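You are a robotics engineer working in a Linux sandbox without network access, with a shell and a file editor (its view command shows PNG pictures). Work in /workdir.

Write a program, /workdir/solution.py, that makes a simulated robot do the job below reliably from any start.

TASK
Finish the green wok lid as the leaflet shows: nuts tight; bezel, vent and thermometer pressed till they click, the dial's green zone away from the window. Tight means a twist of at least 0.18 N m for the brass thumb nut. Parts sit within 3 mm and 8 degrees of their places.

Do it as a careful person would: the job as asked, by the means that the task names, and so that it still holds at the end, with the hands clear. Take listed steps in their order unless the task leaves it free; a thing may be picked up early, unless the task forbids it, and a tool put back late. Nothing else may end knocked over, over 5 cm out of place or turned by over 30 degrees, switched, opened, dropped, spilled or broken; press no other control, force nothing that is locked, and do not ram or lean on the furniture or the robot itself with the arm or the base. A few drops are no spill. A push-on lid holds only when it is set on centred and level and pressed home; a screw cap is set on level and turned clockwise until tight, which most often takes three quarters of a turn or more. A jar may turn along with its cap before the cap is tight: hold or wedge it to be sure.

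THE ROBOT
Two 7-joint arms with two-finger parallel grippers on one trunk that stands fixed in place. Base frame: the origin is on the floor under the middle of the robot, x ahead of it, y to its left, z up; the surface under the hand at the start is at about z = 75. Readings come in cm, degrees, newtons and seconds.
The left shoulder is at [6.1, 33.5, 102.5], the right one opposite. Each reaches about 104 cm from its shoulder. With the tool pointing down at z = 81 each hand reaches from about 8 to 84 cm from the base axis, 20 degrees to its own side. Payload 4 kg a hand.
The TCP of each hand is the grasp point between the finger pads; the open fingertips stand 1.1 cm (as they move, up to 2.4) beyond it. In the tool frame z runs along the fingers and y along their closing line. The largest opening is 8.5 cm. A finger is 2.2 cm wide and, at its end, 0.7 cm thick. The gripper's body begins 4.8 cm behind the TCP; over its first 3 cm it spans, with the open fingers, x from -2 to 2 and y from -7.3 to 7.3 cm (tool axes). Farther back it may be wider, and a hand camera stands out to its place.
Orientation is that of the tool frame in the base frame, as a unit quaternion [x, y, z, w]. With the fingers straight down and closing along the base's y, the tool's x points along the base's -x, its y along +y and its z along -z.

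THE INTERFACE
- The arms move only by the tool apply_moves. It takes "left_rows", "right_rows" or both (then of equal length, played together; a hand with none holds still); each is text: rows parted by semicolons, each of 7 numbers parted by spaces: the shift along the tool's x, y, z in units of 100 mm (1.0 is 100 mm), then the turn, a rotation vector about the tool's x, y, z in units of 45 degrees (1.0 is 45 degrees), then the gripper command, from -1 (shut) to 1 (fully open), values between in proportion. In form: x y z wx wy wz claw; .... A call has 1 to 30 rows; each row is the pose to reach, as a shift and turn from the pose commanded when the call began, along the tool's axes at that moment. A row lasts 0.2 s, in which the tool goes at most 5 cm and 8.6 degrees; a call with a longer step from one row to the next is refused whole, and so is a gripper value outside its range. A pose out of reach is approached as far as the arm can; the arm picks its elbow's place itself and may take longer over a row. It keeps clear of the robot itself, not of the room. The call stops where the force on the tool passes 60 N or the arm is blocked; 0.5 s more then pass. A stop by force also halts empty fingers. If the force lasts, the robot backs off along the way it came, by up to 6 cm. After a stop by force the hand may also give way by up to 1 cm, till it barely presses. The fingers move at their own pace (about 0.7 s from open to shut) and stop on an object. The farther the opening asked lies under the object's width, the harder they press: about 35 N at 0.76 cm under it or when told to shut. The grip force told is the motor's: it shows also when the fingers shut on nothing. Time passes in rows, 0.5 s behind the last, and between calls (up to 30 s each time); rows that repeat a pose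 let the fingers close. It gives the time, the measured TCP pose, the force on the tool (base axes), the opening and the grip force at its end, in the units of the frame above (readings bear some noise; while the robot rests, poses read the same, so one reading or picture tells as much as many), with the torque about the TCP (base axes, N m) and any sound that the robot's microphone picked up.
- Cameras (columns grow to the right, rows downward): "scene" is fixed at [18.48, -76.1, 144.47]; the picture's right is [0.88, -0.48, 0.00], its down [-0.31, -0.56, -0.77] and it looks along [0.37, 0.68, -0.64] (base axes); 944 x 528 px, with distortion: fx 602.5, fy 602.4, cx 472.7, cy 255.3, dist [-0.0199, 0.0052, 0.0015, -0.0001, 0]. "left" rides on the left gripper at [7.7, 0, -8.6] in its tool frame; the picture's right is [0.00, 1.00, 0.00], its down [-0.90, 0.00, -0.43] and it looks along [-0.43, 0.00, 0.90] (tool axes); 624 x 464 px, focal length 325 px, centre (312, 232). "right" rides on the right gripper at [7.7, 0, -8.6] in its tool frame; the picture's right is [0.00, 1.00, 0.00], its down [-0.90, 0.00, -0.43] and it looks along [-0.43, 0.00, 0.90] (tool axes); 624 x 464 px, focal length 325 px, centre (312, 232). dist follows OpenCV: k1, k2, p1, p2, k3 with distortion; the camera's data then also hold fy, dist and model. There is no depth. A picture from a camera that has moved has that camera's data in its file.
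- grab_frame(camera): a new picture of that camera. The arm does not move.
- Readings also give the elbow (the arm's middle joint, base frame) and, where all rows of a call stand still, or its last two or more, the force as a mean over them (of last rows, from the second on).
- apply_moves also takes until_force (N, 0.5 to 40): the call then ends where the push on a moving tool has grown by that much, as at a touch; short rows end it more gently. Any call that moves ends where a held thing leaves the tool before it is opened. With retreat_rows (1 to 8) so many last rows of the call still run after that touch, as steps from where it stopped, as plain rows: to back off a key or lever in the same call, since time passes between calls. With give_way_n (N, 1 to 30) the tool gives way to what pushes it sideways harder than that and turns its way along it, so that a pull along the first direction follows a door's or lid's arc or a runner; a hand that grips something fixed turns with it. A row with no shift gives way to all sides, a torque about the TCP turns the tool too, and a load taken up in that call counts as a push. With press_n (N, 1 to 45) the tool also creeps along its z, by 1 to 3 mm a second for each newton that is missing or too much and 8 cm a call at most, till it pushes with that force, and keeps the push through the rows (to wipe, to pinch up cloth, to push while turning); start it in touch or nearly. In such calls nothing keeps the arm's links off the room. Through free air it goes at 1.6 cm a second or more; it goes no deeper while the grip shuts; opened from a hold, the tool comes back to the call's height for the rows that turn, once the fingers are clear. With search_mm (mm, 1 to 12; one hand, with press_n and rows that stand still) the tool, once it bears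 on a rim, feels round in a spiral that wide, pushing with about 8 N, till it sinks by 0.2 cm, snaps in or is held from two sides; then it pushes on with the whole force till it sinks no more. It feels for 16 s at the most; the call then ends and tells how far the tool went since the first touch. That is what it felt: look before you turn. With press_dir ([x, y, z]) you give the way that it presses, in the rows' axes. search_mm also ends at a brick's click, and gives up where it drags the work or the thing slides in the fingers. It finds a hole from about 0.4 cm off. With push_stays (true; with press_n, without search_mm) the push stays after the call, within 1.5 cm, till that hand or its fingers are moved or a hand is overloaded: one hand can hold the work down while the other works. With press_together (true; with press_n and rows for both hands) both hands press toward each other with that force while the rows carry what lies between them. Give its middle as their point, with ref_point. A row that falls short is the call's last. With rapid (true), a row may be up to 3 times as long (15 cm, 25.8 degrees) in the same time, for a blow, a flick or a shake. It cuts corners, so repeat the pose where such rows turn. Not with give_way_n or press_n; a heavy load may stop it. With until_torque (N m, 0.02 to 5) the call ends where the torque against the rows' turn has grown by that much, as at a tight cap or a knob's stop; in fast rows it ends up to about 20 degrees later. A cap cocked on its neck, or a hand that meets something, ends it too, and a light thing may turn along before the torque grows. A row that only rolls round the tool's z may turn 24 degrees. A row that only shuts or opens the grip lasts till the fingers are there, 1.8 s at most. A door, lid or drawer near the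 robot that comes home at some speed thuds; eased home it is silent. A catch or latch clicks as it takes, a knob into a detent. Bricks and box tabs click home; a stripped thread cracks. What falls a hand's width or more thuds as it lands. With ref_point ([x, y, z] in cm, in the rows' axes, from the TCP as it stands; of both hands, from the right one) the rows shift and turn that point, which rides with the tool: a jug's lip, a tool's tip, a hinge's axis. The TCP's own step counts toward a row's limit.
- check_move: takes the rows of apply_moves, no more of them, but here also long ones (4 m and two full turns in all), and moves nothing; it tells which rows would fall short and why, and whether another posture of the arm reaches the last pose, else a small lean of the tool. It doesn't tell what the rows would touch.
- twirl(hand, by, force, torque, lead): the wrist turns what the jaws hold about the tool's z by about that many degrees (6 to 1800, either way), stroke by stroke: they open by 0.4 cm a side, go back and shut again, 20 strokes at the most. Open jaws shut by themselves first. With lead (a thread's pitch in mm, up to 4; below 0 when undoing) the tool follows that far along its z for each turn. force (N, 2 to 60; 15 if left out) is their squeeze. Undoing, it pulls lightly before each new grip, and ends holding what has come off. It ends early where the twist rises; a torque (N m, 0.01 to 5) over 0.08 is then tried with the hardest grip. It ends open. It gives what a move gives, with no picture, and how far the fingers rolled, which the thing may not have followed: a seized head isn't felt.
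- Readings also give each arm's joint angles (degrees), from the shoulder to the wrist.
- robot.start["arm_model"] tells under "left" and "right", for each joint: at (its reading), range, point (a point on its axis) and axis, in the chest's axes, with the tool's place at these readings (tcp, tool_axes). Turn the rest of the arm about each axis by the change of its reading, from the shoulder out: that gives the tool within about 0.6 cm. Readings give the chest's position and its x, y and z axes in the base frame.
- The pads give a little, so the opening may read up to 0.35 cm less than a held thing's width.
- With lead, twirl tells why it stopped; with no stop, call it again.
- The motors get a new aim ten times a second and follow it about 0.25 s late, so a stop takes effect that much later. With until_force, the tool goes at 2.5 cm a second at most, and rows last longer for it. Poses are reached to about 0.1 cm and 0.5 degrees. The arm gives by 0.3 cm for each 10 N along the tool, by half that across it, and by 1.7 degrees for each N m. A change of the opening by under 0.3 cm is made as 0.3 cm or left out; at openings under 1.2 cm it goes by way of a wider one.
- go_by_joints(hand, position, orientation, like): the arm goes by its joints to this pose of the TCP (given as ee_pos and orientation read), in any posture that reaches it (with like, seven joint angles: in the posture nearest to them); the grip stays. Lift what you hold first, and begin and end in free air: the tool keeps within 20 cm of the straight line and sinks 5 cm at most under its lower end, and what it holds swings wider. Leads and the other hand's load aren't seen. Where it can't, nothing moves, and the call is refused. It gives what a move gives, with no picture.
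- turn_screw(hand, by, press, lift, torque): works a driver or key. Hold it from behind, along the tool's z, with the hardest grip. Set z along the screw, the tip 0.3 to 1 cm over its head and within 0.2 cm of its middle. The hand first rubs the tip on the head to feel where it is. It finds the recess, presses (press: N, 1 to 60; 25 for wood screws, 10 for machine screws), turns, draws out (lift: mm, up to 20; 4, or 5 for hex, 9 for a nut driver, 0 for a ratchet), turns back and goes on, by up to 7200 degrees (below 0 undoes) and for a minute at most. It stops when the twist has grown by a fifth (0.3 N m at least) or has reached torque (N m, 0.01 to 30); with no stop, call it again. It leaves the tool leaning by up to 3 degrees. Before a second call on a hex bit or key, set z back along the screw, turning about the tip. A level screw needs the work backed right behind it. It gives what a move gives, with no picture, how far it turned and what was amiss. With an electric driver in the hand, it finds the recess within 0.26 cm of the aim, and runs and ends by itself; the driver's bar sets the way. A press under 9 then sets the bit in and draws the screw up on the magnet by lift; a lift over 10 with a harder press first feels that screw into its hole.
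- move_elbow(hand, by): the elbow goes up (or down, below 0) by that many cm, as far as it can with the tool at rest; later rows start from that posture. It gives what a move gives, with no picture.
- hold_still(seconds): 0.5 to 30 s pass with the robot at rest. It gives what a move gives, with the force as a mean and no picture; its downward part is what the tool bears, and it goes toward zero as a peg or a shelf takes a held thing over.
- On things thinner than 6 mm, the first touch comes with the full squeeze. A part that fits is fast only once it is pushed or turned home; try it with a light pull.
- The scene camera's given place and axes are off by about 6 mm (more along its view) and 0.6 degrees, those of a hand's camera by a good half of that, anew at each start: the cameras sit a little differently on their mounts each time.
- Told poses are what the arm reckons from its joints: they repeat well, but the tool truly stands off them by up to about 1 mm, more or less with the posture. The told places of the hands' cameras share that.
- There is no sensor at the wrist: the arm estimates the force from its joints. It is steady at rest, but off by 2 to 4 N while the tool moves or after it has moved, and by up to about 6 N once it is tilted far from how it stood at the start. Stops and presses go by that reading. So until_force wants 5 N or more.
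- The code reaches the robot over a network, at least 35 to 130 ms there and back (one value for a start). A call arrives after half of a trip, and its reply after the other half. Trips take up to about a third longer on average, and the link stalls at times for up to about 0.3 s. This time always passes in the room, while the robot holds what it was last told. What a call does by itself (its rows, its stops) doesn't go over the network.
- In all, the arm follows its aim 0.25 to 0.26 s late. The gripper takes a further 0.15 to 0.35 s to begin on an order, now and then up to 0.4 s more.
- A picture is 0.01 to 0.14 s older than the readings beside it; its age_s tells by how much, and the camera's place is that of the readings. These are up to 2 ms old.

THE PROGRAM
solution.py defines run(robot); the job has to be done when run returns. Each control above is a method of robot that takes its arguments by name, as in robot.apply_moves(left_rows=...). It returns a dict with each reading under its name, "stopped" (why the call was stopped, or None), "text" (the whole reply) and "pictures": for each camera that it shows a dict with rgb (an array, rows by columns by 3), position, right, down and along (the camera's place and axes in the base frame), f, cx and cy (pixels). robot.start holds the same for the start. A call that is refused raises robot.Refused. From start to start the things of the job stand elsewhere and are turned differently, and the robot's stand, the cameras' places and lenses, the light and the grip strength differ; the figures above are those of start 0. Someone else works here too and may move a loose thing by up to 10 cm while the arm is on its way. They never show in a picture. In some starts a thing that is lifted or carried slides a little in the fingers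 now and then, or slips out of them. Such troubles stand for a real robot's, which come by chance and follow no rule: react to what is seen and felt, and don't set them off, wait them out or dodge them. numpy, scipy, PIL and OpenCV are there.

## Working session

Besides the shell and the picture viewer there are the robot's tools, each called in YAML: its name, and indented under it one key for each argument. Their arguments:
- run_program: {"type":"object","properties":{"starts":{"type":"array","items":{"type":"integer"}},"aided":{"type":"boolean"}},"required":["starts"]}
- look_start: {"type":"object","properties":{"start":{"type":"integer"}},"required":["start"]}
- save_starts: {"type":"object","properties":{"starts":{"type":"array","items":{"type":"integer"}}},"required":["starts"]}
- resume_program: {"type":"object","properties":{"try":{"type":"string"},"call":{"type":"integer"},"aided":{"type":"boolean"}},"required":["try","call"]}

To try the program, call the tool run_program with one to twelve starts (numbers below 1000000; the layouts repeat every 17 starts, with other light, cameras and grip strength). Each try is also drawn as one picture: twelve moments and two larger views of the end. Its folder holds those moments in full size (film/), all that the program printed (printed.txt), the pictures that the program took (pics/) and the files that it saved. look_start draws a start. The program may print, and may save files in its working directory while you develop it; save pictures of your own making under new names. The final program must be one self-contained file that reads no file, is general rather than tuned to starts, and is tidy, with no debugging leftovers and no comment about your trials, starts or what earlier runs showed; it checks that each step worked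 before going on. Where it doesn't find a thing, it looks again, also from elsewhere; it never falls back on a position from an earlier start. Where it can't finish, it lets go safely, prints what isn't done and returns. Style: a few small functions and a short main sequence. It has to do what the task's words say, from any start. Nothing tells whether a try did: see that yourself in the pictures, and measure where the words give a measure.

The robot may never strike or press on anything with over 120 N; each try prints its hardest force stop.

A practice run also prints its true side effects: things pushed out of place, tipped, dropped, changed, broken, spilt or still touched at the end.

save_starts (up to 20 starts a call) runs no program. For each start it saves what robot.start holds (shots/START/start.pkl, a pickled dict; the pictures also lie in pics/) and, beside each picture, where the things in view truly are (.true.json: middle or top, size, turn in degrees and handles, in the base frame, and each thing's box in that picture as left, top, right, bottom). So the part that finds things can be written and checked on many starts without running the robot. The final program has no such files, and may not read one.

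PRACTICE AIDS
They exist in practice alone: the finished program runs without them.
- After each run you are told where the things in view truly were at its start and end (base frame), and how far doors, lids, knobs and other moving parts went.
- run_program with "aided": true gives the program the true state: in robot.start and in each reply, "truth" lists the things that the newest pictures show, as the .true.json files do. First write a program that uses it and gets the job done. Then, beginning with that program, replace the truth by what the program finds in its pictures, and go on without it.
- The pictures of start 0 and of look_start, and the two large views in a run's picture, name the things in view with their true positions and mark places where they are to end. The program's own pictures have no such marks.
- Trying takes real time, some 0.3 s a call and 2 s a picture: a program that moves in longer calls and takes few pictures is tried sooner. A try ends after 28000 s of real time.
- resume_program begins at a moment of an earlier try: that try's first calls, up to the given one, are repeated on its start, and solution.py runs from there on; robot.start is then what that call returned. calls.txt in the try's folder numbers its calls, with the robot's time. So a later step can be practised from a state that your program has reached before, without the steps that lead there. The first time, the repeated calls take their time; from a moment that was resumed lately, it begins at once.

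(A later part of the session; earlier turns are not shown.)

View /workdir/v/a.png

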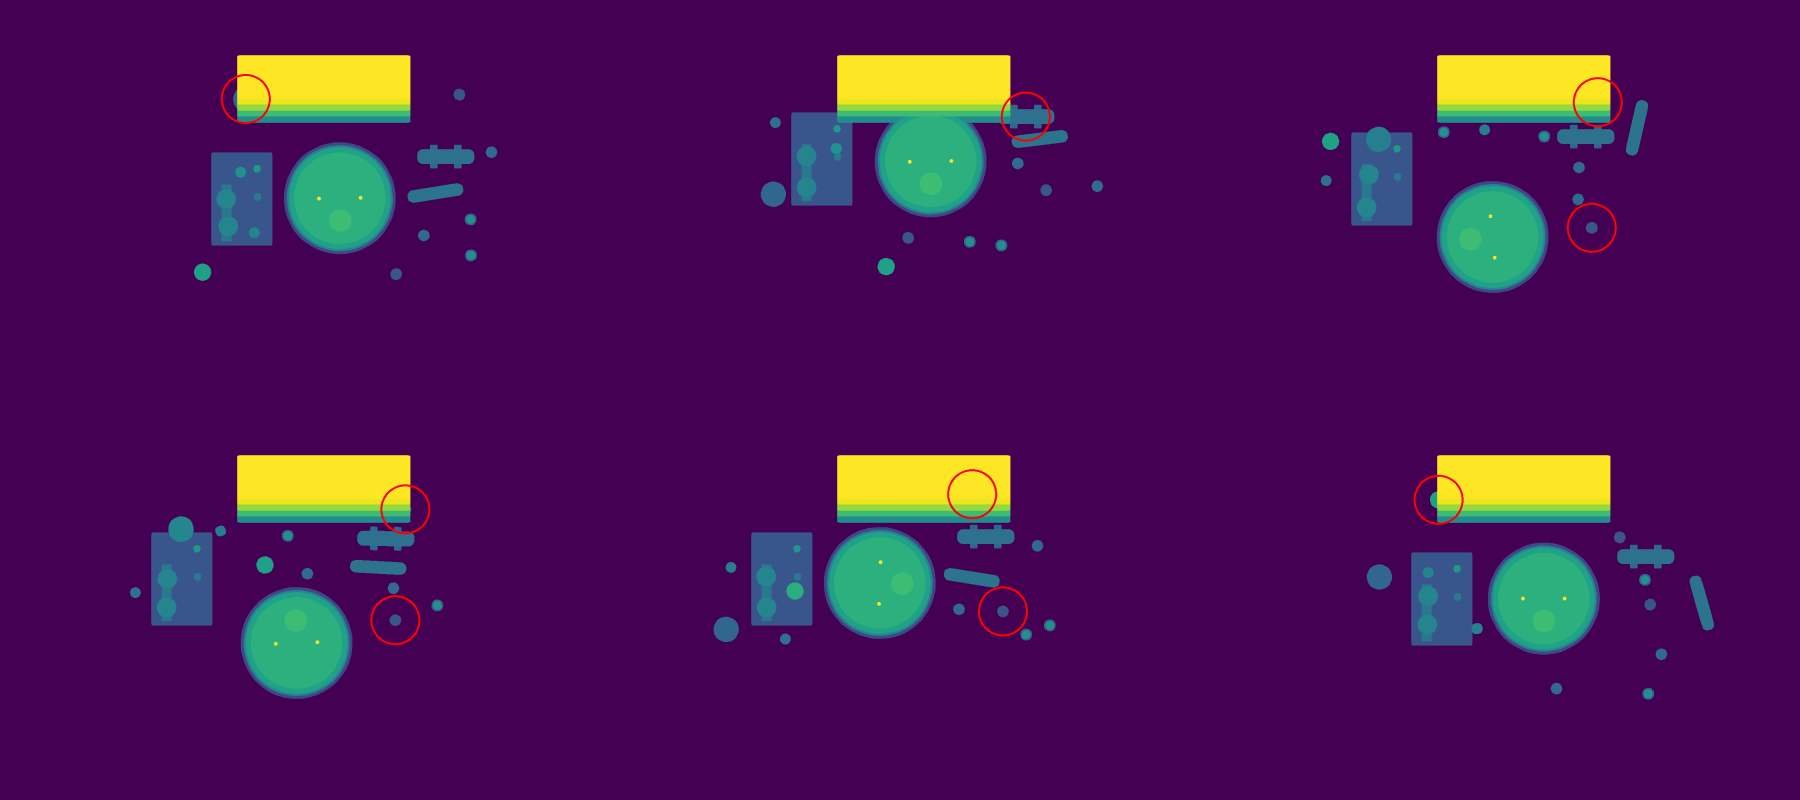

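```bash
cd /workdir; ls; wc -l src/*; cat build.sh; cat src/a_geom.py src/b_shapes.py
```

```text
__pycache__
build.sh
dev
lg
pics
runs
shots
solution.py
src
src_old1
start0
v
   88 src/a_geom.py
  217 src/b_shapes.py
  168 src/c_camera.py
   53 src/d_room.py
  156 src/e_arm.py
  163 src/f_plan.py
  175 src/g_sight.py
 1020 total
#!/bin/bash
# build.sh [dev files...] : without arguments builds the final program
cd /workdir
if [ $# -eq 0 ]; then cat src/[a-z]_*.py | grep -v '#D$' > solution.py; else cat src/[a-z]_*.py "$@" > solution.py; fi
python3 -m py_compile solution.py && wc -l solution.py
"""Assembles the green wok lid in the order of its leaflet.

Parts are found by colour and then measured by fitting their outlines to the hand cameras' pictures. Each one is
gripped, measured again in the fingers, set on its place by sight and feel, and checked before the next is fetched.
Lengths are in cm, angles in degrees, poses are 4 x 4 matrices in the base frame.
"""
import functools
import itertools
from dataclasses import dataclass, replace

import cv2
import numpy as np
from scipy.spatial.transform import Rotation

UP = np.array([0.0, 0.0, 1.0])
TABLE = 75.0


class Setback(Exception):
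    """A step did not work out; it may be tried again."""


# ---------------------------------------------------------------- geometry

def turn(axis, degrees):
    return Rotation.from_rotvec(np.radians(degrees) * unit(np.asarray(axis, float))).as_matrix()


def pose(position=(0, 0, 0), axes=None):
    result = np.eye(4)
    result[:3, 3] = position
    if axes is not None:
        result[:3, :3] = axes
    return result


def shifted(start, by):
    return pose(by) @ start


def inverse(transform):
    return np.linalg.inv(transform)


def apply(transform, points):
    return np.asarray(points, float) @ transform[:3, :3].T + transform[:3, 3]


def unit(vectors):
    return vectors / np.maximum(np.linalg.norm(vectors, axis=-1, keepdims=True), 1e-9)


def angle_between(a, b):
    return np.degrees(np.arccos(np.clip(np.sum(unit(a) * unit(b), axis=-1), -1, 1)))


def tilt(transform):
    return angle_between(transform[..., :3, 2], UP)


def heading(vector):
    return np.degrees(np.arctan2(vector[1], vector[0]))


def wrapped(degrees):
    return (degrees + 180) % 360 - 180


def distance(a, b):
    """Level distance between two poses."""
    return np.linalg.norm(a[:2, 3] - b[:2, 3])


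def levelled(transform):
    """The pose with its z turned straight up by the shortest way."""
    axis = transform[:3, 2]
    hinge = np.cross(axis, UP) if np.hypot(*axis[:2]) > 1e-6 else transform[:3, 0]
    return pose(transform[:3, 3], turn(hinge, angle_between(axis, UP)) @ transform[:3, :3])


def tool_axes(yaw, pitch=0.0):
    """Fingers down; yaw 180 has the camera ahead, and a positive pitch leans the fingertips toward the camera."""
    return turn(UP, yaw) @ np.diag([-1.0, 1.0, -1.0]) @ turn([0, 1, 0], pitch)


def tool_yaw(tool):
    return heading(tool[:3, 1]) - 90


# ---------------------------------------------------------------- shapes

def ring_edges(centre, radius, count, contrast=0):
    """Rows of point, tangent and contrast (1: brighter inside, -1: darker inside, 0: either) round a level circle."""
    a = np.linspace(0, 2 * np.pi, count, endpoint=False)
    out = np.c_[np.cos(a), np.sin(a), np.zeros(count)]
    return np.c_[centre + radius * out, np.cross(UP, out), np.full(count, contrast)]


def line_edges(a, b, count, contrast=0):
    return np.c_[np.linspace(a, b, count), np.tile(np.subtract(b, a), (count, 1)), np.full(count, contrast)]


def moved_edges(transform, edges):
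    return np.c_[apply(transform, edges[:, :3]), edges[:, 3:6] @ transform[:3, :3].T, edges[:, 6]]


class Solid:
    """A profile of (radius, height) points swept round the z axis, or round a rectangular core for a long part."""
    CELL = 0.02

    def __init__(self, profile, core=(0, 0), marks=None, crisp=True):
        self.profile, self.core, self.crisp = np.array(profile, float), np.array(core, float), crisp
        self.marks = np.zeros((0, 7)) if marks is None else marks
        self.radius, self.height = self.profile.max(axis=0)
        self.span = np.linalg.norm(self.core) + self.radius
        self.members = [(self, np.zeros(3))]
        self.long = bool(self.core.any())
        self.sides = np.roll(self.profile, -1, axis=0) - self.profile
        self.normals = unit(self.sides[:, ::-1] * [1, -1])
        self.section = np.zeros((int(self.height / self.CELL) + 3, int(self.radius / self.CELL) + 3), np.uint8)
        cv2.fillPoly(self.section, [np.round(self.profile / self.CELL + [0, 1]).astype(np.int32)], 1)
        self.out = ring_edges(0, 1, int(np.clip(20 * self.radius, 16, 80)))[:, :3]
        self.spine = np.sign(np.round(self.out, 6)) * np.append(self.core, 0)
        for out in (1, 0, 0), (0, 1, 0), (-1, 0, 0), (0, -1, 0):
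            flank = np.cross(UP, out) * np.append(self.core, 0)
            flank = np.linspace(-flank, flank, int(3 * np.linalg.norm(flank)) + 2)[1:-1] + out * np.append(self.core, 0)
            self.spine, self.out = np.vstack([self.spine, flank]), np.vstack([self.out, np.tile(out, (len(flank), 1))])
        self.rings = self.spine + self.profile[:, :1, None] * self.out + self.profile[:, 1:, None] * UP
        self.points = self.rings.reshape(-1, 3)
        self.middle = UP * self.CELL * np.average(np.arange(len(self.section)) - 1, weights=self.section.sum(axis=1))

    def contains(self, points):
        radius = np.linalg.norm(np.maximum(np.abs(points[..., :2]) - self.core, 0), axis=-1)
        rows = np.clip(np.round(points[..., 2] / self.CELL + 1), 0, self.section.shape[0] - 1).astype(int)
        columns = np.minimum(np.round(radius / self.CELL), self.section.shape[1] - 1).astype(int)
        return self.section[rows, columns] > 0

    def hides(self, points, eye):
        rays = unit(eye - points) + 1e-9
        half = self.core + self.radius
        near, far = np.sort([(np.r_[-half, 0] - points) / rays, (np.r_[half, self.height] - points) / rays], axis=0)
        enter, leave = np.maximum(near.max(axis=1), 0.07), far.min(axis=1)
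        hidden = enter < leave
        steps = enter[hidden, None] + (leave - enter)[hidden, None] * np.linspace(0, 1, 24) ** 1.5
        hidden[hidden] = self.contains(points[hidden, None] + rays[hidden, None] * steps[..., None]).any(axis=1)
        return hidden

    def edges(self, eye):
        """The creases, outlines and marks that are seen from a point."""
        if not self.crisp:
            return self.marks
        faces = self.normals[:, :1, None] * self.out + self.normals[:, 1:, None] * UP
        before = np.roll(faces, 1, axis=0)
        seen, seen_before = [np.sum(f * (eye - self.rings), axis=2) > 0 for f in (faces, before)]
        crease = np.sum(faces * before, axis=2) < 0.88
        keep = ((seen != seen_before) | (seen & crease)) & (self.profile[:, :1] > 0)
        tangents = np.broadcast_to(np.cross(UP, self.out), self.rings.shape)
        found = [np.c_[self.rings[keep], tangents[keep], unit(faces + before)[keep]]]
        for corner, side, (out, up) in zip(self.profile, self.sides, self.normals):
            graze = (out * corner[0] - up * (eye[2] - corner[1])) / max(out * np.hypot(*eye[:2]), 1e-9)
            if abs(graze) < 0.97 and out > 0 and np.hypot(*side) > 0.2 and not self.long:
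                along = corner + np.linspace(0.1, 0.9, int(np.hypot(*side) * 4) + 1)[:, None] * side
                for a in np.radians(heading(eye)) + np.array([1, -1]) * np.arccos(graze):
                    plane = np.array([[np.cos(a), np.sin(a), 0], UP])
                    found.append(np.c_[along @ plane, np.tile(np.r_[side @ plane, [out, up] @ plane], (len(along), 1))])
        found = np.vstack(found)
        found = found[~self.hides(found[:, :3] + 0.04 * found[:, 6:], eye)]
        marks = self.marks if eye[2] > self.height else self.marks[:0]
        return np.vstack([np.c_[found[:, :6], np.zeros(len(found))], marks])


class Group:
    """Solids that stand together, each as a pair of shape and place."""

    def __init__(self, *members):
        self.members = [(solid, np.array(at, float)) for solid, at in members]

    def hides(self, points, eye):
        return np.any([solid.hides(points - at, eye - at) for solid, at in self.members], axis=0)

    def edges(self, eye):
        found = [moved_edges(pose(at), solid.edges(eye - at)) for solid, at in self.members]
        owner = np.repeat(np.arange(len(found)), [len(edges) for edges in found])
        found = np.vstack(found)
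        hidden = [solid.hides(found[:, :3] + 0.03 * UP - at, eye - at) & (owner != index)
                  for index, (solid, at) in enumerate(self.members)]
        return found[~np.any(hidden, axis=0)]


def block(length, width, height, corner=0.02):
    return Solid([(0, 0), (corner, 0), (corner, height), (0, height)], (length / 2 - corner, width / 2 - corner))


def tube(inner, outer, height):
    return Solid([(inner, 0), (outer, 0), (outer, height), (inner, height)])


def stud_holes(radius, height):
    return np.vstack([ring_edges([x, 0, height], radius, 24, -1) for x in (-STUD_X, STUD_X)])


def dial_marks(height):
    """The hub and the outlines of the three zones; the green one lies toward +y."""
    arcs = np.vstack([ring_edges([0, 0, height], 1.02, 48, 1), ring_edges([0, 0, height], 1.51, 60, -1)])
    arcs = arcs[arcs[:, 1] > -0.45 * np.hypot(arcs[:, 0], arcs[:, 1])]
    border = line_edges((1.1, 0, height), (1.43, 0, height), 5)
    borders = [moved_edges(pose(axes=turn(UP, angle)), border) for angle in (-30, 50, 130, 210)]
    return np.vstack([arcs, ring_edges([0, 0, height], 0.2, 12, -1), *borders])


STUD_X, LID_TOP, STUD_TOP, STAND_TOP = 5.2, 4.5, 11.0, 1.2
WINDOW, VENT, DIAL_HOLE, STUDS = (0, -5.6), (-4, 5.8), (3.6, 5.6), [(-STUD_X, 0), (STUD_X, 0)]
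DOME = Solid([(0, 0), (13.85, 0), (13.85, 0.4), (13.1, 0.5), (12.6, 2.2), (11.3, 3.7), (9.5, 4.5), (0, 4.5)], crisp=False,
             marks=np.vstack([ring_edges([0, 0, LID_TOP], 9.5, 90), ring_edges([*VENT, LID_TOP], 0.8, 28, -1),
                              ring_edges([*DIAL_HOLE, LID_TOP], 0.35, 16, -1), ring_edges([*WINDOW, LID_TOP], 1.78, 36)]))
STUD = Solid([(0, 0), (0.3, 0), (0.3, 6.38), (0.2, 6.5), (0, 6.5)])
SHAPES = {
    'lid': Group((DOME, (0, 0, 0)), (tube(2.48, 2.66, 0.7), (*WINDOW, LID_TOP)), *[(STUD, (*at, LID_TOP)) for at in STUDS]),
    'board': Group((block(23, 14.9, 0.8), (0, 0, 0)), (block(13.9, 2.2, 1), (-3.47, 3.8, 0.8)),
                   (tube(0.42, 0.8, 1.1), (0.52, -3.95, 0.8)), (tube(0.42, 0.8, 2.4), (7.55, -3.8, 0.8))),
    'stand': Group(*[(block(1.6, 5.6, STAND_TOP), (x, 0, -STAND_TOP)) for x in (-3, 3)]),
    'leaflet': Group((block(4, 42.5, 0.1), (0, 0, 0)),
                     *[(block(1.5, 43, 1.75 * (x + 1.5)), (x - 1.3, 0, 0)) for x in np.arange(0, 16, 1.5)]),
    'seal': Solid([(1.8, 0), (2.22, 0), (2.3, 0.08), (2.3, 0.42), (2.22, 0.5), (1.8, 0.5)]),
    'pane': Solid([(0, 0), (2.3, 0), (2.3, 0.5), (0, 0.5)]),
    'bezel': Solid([(2.68, 0), (3, 0), (3, 1), (2.8, 1.2), (1.85, 1.2), (1.85, 0.9), (2.68, 0.9)]),
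    'thermometer': Solid([(0, 0), (0.1, 0), (0.3, 0.4), (0.3, 2.4), (2, 2.4), (1.98, 3.53), (1.8, 3.6), (0, 3.6)],
                         marks=dial_marks(3.6)),
    'grommet': Solid([(0.38, 0), (0.65, 0), (0.78, 0.15), (0.78, 0.6), (1.2, 0.6), (1.2, 1.5), (0.48, 1.5), (0.38, 1.4)]),
    'valve': Solid([(0, 0), (0.23, 0), (0.33, 0.12), (0.33, 0.8), (1.2, 0.8), (1.2, 1.65), (0.8, 1.9), (0, 2)]),
    'washer': Solid([(0.33, 0.1), (0.42, 0), (1.3, 0), (1.3, 0.8), (0.42, 0.8), (0.33, 0.7)]),
    'shield': Solid([(0, 0), (1.4, 0), (1.4, 0.3), (0, 0.3)], (5.6, 0.3), stud_holes(0.36, 0.3)),
    'post': Solid([(0.33, 0), (1.35, 0), (1.35, 0.5), (0.95, 1.05), (0.95, 2.8), (0.44, 2.8), (0.33, 2.7)]),
    'bar': Solid([(0, 0), (1.3, 0), (1.3, 1.6), (0, 1.6)], (5.6, 0.1), stud_holes(0.36, 1.6)),
    'nut': Solid([(0.3, 0), (0.9, 0), (0.9, 0.3), (1.28, 0.3), (1.28, 1.3), (0.3, 1.3)]),
}


@dataclass(eq=False)
class Thing:
    """Something on the table, with how well the pictures bear it out."""
    name: str
    where: np.ndarray
    score: float = 0.0
    shape: object = None

    def __post_init__(self):
        self.shape = self.shape or SHAPES[self.name]

    @property
    def middle(self):
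        return apply(self.where, self.shape.middle)

    def covers(self, point):
        return np.linalg.norm(np.maximum(np.abs(apply(inverse(self.where), point)[:2]) - self.shape.core, 0)) < self.shape.radius


@dataclass
class Kind:
    """How a part is told and handled."""
    colour: str
    grip_height: float        # the middle of the band that the fingers take
    rests: tuple = (0,)       # the tilts at which it can lie
    drop: float = 0.0         # it may be let go this far above its place
    clicks: bool = False
    lean: float = 30.0        # the most that the tool may lean as it sets the part
    wall: float = 0.0         # a soft ring is taken by its wall, which holds the fingers this far apart


KINDS = {
    'seal': Kind('orange', 0.25, drop=0.8, wall=0.85),
    'pane': Kind('glass', 0.25, drop=0.5),
    'bezel': Kind('white', 0.5, (0, 180), clicks=True),
    'thermometer': Kind('dial', 2.95, (0, 52, 90, 180), clicks=True, lean=55),
    'grommet': Kind('black', 1.05, (0, 47, 90, 180), clicks=True, lean=55),
    'valve': Kind('red', 1.22, (0, 40, 90, 180), clicks=True, lean=55),
    'washer': Kind('white', 0.4, (0, 90), drop=0.8),
    'shield': Kind('white', 0.15, drop=1.2),
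    'post': Kind('black', 2.1, (0, 100, 180), drop=0.5),
    'bar': Kind('beech', 0.8, (0, 90), drop=0.5),
    'nut': Kind('brass', 0.8, (0, 90, 180), lean=0),
}


@dataclass(eq=False)
class Step:
    """A part's place on the lid, and the height at which it first meets what receives it."""
    name: str
    spot: tuple
    seat: float
    entry: float

    @property
    def depth(self):
        return self.entry - self.seat

    def on(self, lid):
        return lid.where @ pose([*self.spot, self.seat])


STEPS = [Step('seal', WINDOW, 4.5, 5.2), Step('pane', WINDOW, 5.0, 5.2), Step('bezel', WINDOW, 4.6, 5.2),
         Step('thermometer', DIAL_HOLE, 2.1, 4.5), Step('grommet', VENT, 3.9, 4.5), Step('valve', VENT, 4.6, 5.4),
         *[Step('washer', stud, 4.5, STUD_TOP) for stud in STUDS], Step('shield', (0, 0), 5.3, STUD_TOP),
         *[Step('post', stud, 5.6, STUD_TOP) for stud in STUDS], Step('bar', (0, 0), 8.4, STUD_TOP),
         *[Step('nut', stud, 10.0, STUD_TOP) for stud in STUDS]]
```

```bash
cd /workdir; cat src/c_camera.py src/d_room.py
```

```text
# ---------------------------------------------------------------- the gripper and its camera

MOUNT = pose([7.7, 0, -8.6], turn([0, 1, 0], -25.5) @ turn(UP, 90))
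PAD_LENGTH, PAD_HALF_WIDTH, FULL_OPENING = 3.74, 1.1, 8.5


def fingertip(opening):
    """How far the fingertips stand beyond the TCP."""
    return np.interp(opening, [0, 2.44, 3.44, 4.64, 6.04, 7.3, 8.52], [2.4, 2.39, 2.32, 2.17, 1.88, 1.54, 1.1])


def finger_thickness(behind_tip):
    return np.interp(behind_tip, [0.6, 1.5, 3.7, 4.6, 7.0], [0.7, 1.45, 1.9, 3.1, 4.0])


def pad_edges(opening):
    """The edges of the finger pads and of the bright strips on their flanks, in the tool frame."""
    x, y, tip = PAD_HALF_WIDTH, opening / 2, fingertip(opening)
    inner, outer, root = y + 0.146, y + 0.66, tip - PAD_LENGTH
    one = np.vstack([line_edges((x, inner, tip - 0.6), (x, inner, root + 0.1), 14, 1),
                     line_edges((x, outer, root + 0.1), (x, outer, tip - 0.6), 14, 1),
                     line_edges((x, inner + 0.08, root), (x, outer - 0.08, root), 5, 1),
                     line_edges((-x, y, tip - 0.6), (-x, y, root + 0.3), 12),
                     line_edges((-0.55, y, tip), (0.55, y, tip), 6),
                     line_edges((0.88, y + 0.1, tip - 0.03), (0.88, outer - 0.1, tip - 0.03), 4)])
    return np.vstack([one, one * [1, -1, 1, 1, -1, 1, -1]])


class View:
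    """A picture of a hand camera, with the pose of its tool, the opening of its fingers and what they hold."""

    def __init__(self, picture, tool, mount, opening, held=()):
        self.rgb = cv2.GaussianBlur(picture['rgb'].astype(np.float32), (0, 0), 0.6)
        self.focal, self.centre = picture['f'], np.array([picture['cx'], picture['cy']])
        self.tool, self.mount, self.opening, self.held = tool, mount, opening, held
        self.camera = tool @ mount
        self.eye, self.axes = self.camera[:3, 3], self.camera[:3, :3]

    def project(self, points):
        local = (points - self.eye) @ self.axes
        return self.centre + self.focal * local[..., :2] / np.maximum(local[..., 2:], 0.1)

    def point_at(self, pixels, height):
        """Where the rays through these pixels reach a height."""
        flat = (np.asarray(pixels, float) - self.centre) / self.focal
        rays = flat @ self.axes[:, :2].T + self.axes[:, 2]
        return self.eye + rays * (height - self.eye[2]) / np.minimum(rays[..., 2:], -0.05)

    def shows(self, points):
        """Which points lie in the picture and are not behind a finger."""
        pixels = self.project(points)
        shown = np.all((pixels > 3) & (pixels < np.array(self.rgb.shape[1::-1]) - 4), axis=-1)
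        eye = self.mount[:3, 3]
        rays = apply(inverse(self.tool), points[shown]) - eye
        planes = np.array([2.0, 1.5, 1.15, 0.6, 0, -0.6, -1.15])
        share = (planes - eye[0]) / np.minimum(rays[..., :1], -1e-6)
        behind_tip = fingertip(self.opening) - (eye[2] + share * rays[..., 2:])
        aside = np.abs(eye[1] + share * rays[..., 1:2]) - self.opening / 2
        blocked = (share < 1) & (behind_tip > np.where(planes > 1.2, PAD_LENGTH, -0.1))
        blocked &= (aside > np.where(share > 0.9, 0.15, -0.08)) & (aside < finger_thickness(behind_tip) + 0.1)
        shown[shown] = ~blocked.any(axis=-1)
        return shown

    def tints(self):
        """How light, how red and how blue each pixel is, on log scales on which the table's wood is zero."""
        hue, saturation, value = cv2.split(cv2.cvtColor(self.rgb / 255, cv2.COLOR_RGB2HSV))
        wood = (abs(hue - 37) < 15) & (abs(saturation - 0.39) < 0.21) & (value > 0.3)
        table = np.median(self.rgb[wood], axis=0) if wood.mean() > 0.02 else np.float32([156, 134, 103])
        red, green, blue = cv2.split(np.log((self.rgb + 2) / (table + 2)))
        return cv2.merge([green, red - green, blue - green])

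    def sample(self, image, pixels):
        pixels = pixels.astype(np.float32)
        return cv2.remap(image, pixels[..., 0], pixels[..., 1], cv2.INTER_CUBIC, borderMode=cv2.BORDER_REPLICATE)

    def trace(self, edges):
        """The pixels of edge points, and the edges' normals there."""
        pixels = self.project(edges[:, :3])
        along = unit(self.project(edges[:, :3] + 0.01 * unit(edges[:, 3:6])) - pixels)
        return pixels, along[:, ::-1] * [1, -1]

    def steps_across(self, edges, reach):
        """For each edge point the offset in pixels to the clearest step nearby, its strength, and the normal."""
        pixels, normals = self.trace(edges)
        offsets = np.arange(-reach - 1, reach + 1.01, 0.5)
        colours = self.sample(self.rgb, pixels[:, None] + normals[:, None] * offsets[:, None])
        change, offsets = colours[:, 2:] - colours[:, :-2], offsets[1:-1]
        signed = np.maximum(0, 1.7 * edges[:, 6:] * change.mean(axis=2))
        strength = np.where(edges[:, 6:] == 0, np.linalg.norm(change, axis=2), signed)
        left, middle, right = strength[:, :-2], strength[:, 1:-1], strength[:, 2:]
        peaks = np.where((middle >= left) & (middle >= right), middle, 0)
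        best = np.argmax(peaks * np.exp(-(offsets[1:-1] / reach) ** 2), axis=1)
        left, middle, right = (a[np.arange(len(best)), best] for a in (left, peaks, right))
        fine = np.clip(0.25 * (left - right) / np.minimum(left - 2 * middle + right, -1e-6), -0.5, 0.5)
        return offsets[1:-1][best] + fine, middle, normals


def unhidden(points, view, others):
    """Which points show in a view, past the other things."""
    seen = view.shows(points)
    for other in (*others, *view.held):
        back = inverse(other.where)
        seen[seen] = ~other.shape.hides(apply(back, points[seen] + 0.05 * UP), apply(back, view.eye))
    return seen


def visible_edges(shape, where, view, others=()):
    edges = moved_edges(where, shape.edges(apply(inverse(where), view.eye)))
    return edges[unhidden(edges[:, :3], view, others)]


def fit(shape, guess, views, slack, reaches=(4, 3, 2, 2), basis=np.eye(3), start=None, others=()):
    """Lays a shape's edges on those of the pictures. Gives its pose and the share of its edges that were met.

    slack holds how far the pose may be off the guess: three shifts and three turns, along the basis' axes.
    """
    where = guess if start is None else start
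    spread = np.kron(np.eye(2), basis) * np.r_[slack[:3], np.radians(slack[3:])]
    prior = np.linalg.inv(spread @ spread.T)
    met = 0.0
    for reach in reaches:
        pivot = where[:3, 3]
        gone = np.r_[pivot - guess[:3, 3], Rotation.from_matrix(where[:3, :3] @ guess[:3, :3].T).as_rotvec()]
        normal_matrix, pull, hits = prior.copy(), -prior @ gone, []
        for view in views:
            edges = visible_edges(shape, where, view, others)
            if len(edges) < 8:
                continue
            offsets, strength, normals = view.steps_across(edges, reach)
            local = (edges[:, :3] - view.eye) @ view.axes
            depth = local[:, 2:]
            slope = np.c_[normals, -np.sum(normals * local[:, :2] / depth, axis=1)] * view.focal / depth @ view.axes.T
            jacobian = np.c_[slope, np.cross(edges[:, :3] - pivot, slope)]
            clear = strength ** 2 / (strength ** 2 + 12.0 ** 2)
            weights = clear / (1 + (offsets / (0.3 * reach)) ** 2)
            normal_matrix += jacobian.T @ (jacobian * weights[:, None])
            pull += jacobian.T @ (weights * offsets)
            hits.append(clear * np.exp(-offsets ** 2))
        if not hits:
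            return where, 0.0
        step = np.linalg.solve(normal_matrix, pull)
        where = pose(pivot + step[:3], Rotation.from_rotvec(step[3:]).as_matrix() @ where[:3, :3])
        met = np.concatenate(hits).mean()
    return where, met


class Pads:
    def __init__(self, opening):
        self.lines = pad_edges(opening)

    def edges(self, eye):
        return self.lines


def calibrate(picture, opening):
    """How the camera really sits on the tool, from the fingers in its picture; and how well they were met."""
    view, pads = View(picture, pose(), MOUNT, opening), Pads(opening)
    view.shows = lambda points: np.ones(len(points), bool)
    soft = cv2.GaussianBlur(view.rgb[..., 2], (0, 0), 1.5)
    shifts = np.array(list(itertools.product(np.arange(-1.3, 1.31, 0.1), repeat=3)))
    pixels, normals = view.project(pads.lines[:, :3] + shifts[:, None]), view.trace(pads.lines)[1]
    change = view.sample(soft, pixels + normals / 2) - view.sample(soft, pixels - normals / 2)
    score = np.minimum(np.where(pads.lines[:, 6] == 0, np.abs(change), pads.lines[:, 6] * change), 6).mean(axis=1)
    tool, met = fit(pads, pose(), [view], [0.5] * 3 + [0.3] * 3, (4, 3, 2, 2, 2), start=pose(shifts[score.argmax()]))
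    return inverse(tool) @ MOUNT, met



# ---------------------------------------------------------------- room for the hand

def box_points(low, high, step):
    grid = np.stack(np.meshgrid(*[np.linspace(a, b, int((b - a) / step) + 2) for a, b in zip(low, high)]), -1)
    return grid[np.any((grid == low) | (grid == high), axis=-1)]


@functools.cache
def hand_points(opening):
    """Points all over the fingers, the gripper, the wrist and what is bolted to it, in the tool frame."""
    points = [box_points((-2.1, -6.4 - opening / 8, -7.8), (2.1, 6.4 + opening / 8, -4.7), 1.1),
              box_points((-6.8, -4.3, -14), (4.3, 4.3, -7.8), 1.6), box_points((-4.5, -4.5, -31), (4.5, 4.5, -14), 4),
              box_points((4.3, -2.3, -13), (11.5, 2.3, -7.2), 1.6), box_points((4, -5, -18), (10, 5, -13), 4)]
    for behind in 0, 0.3, 0.6, 1, 1.5, 2.2, 3, 3.7, 4.6, 5.6, 6.6:
        across = np.linspace(-1, 1, 6) * (PAD_HALF_WIDTH if behind < 3.5 else 2)
        aside = opening / 2 + np.linspace(0, finger_thickness(behind), 3)
        points.append(list(itertools.product(across, [*aside, *-aside], [fingertip(opening) - behind])))
    return np.vstack(points)


class Relief:
    """How high things stand, on a grid over the table, once for each of four margins round them."""
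    CELL, CORNER, SIZE = 0.1, np.array([10, -75]), np.array([1000, 1500])
    MARGINS = (0.15, 0.4, 0.8, 2.0)
    GAPS = np.array([0.1, 0.15, 0.2, 2.0])

    def __init__(self, things):
        patches = []
        for thing in things:
            for solid, at in thing.shape.members:
                rings = apply(thing.where, at + solid.rings)
                for band in np.concatenate([rings, np.roll(rings, 1, axis=0)], axis=1):
                    patches.append((band[:, 2].max(), cv2.convexHull(self.cells(band))))
        layers = [np.full(self.SIZE[::-1], TABLE, np.float32) for _ in self.MARGINS]
        for height, outline in sorted(patches, key=lambda patch: patch[0]):
            for layer, margin in zip(layers, self.MARGINS if height > TABLE else ()):
                cv2.fillConvexPoly(layer, outline, height)
                cv2.polylines(layer, [outline], True, height, int(2 * margin / self.CELL))
        self.heights = np.dstack(layers)

    def cells(self, points):
        return np.clip(np.round((points[..., :2] - self.CORNER) / self.CELL), 0, self.SIZE - 1).astype(np.int32)

    def under(self, points):
        cells = self.cells(points)
        return self.heights[cells[..., 1], cells[..., 0]]

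    def lift_needed(self, tools, points):
        """For each tool pose and margin, how much higher the tool would have to be for its points to be clear."""
        points = points @ tools[:, :3, :3].transpose(0, 2, 1) + tools[:, None, :3, 3]
        return (self.under(points) - points[..., 2:]).max(axis=1) + self.GAPS
```

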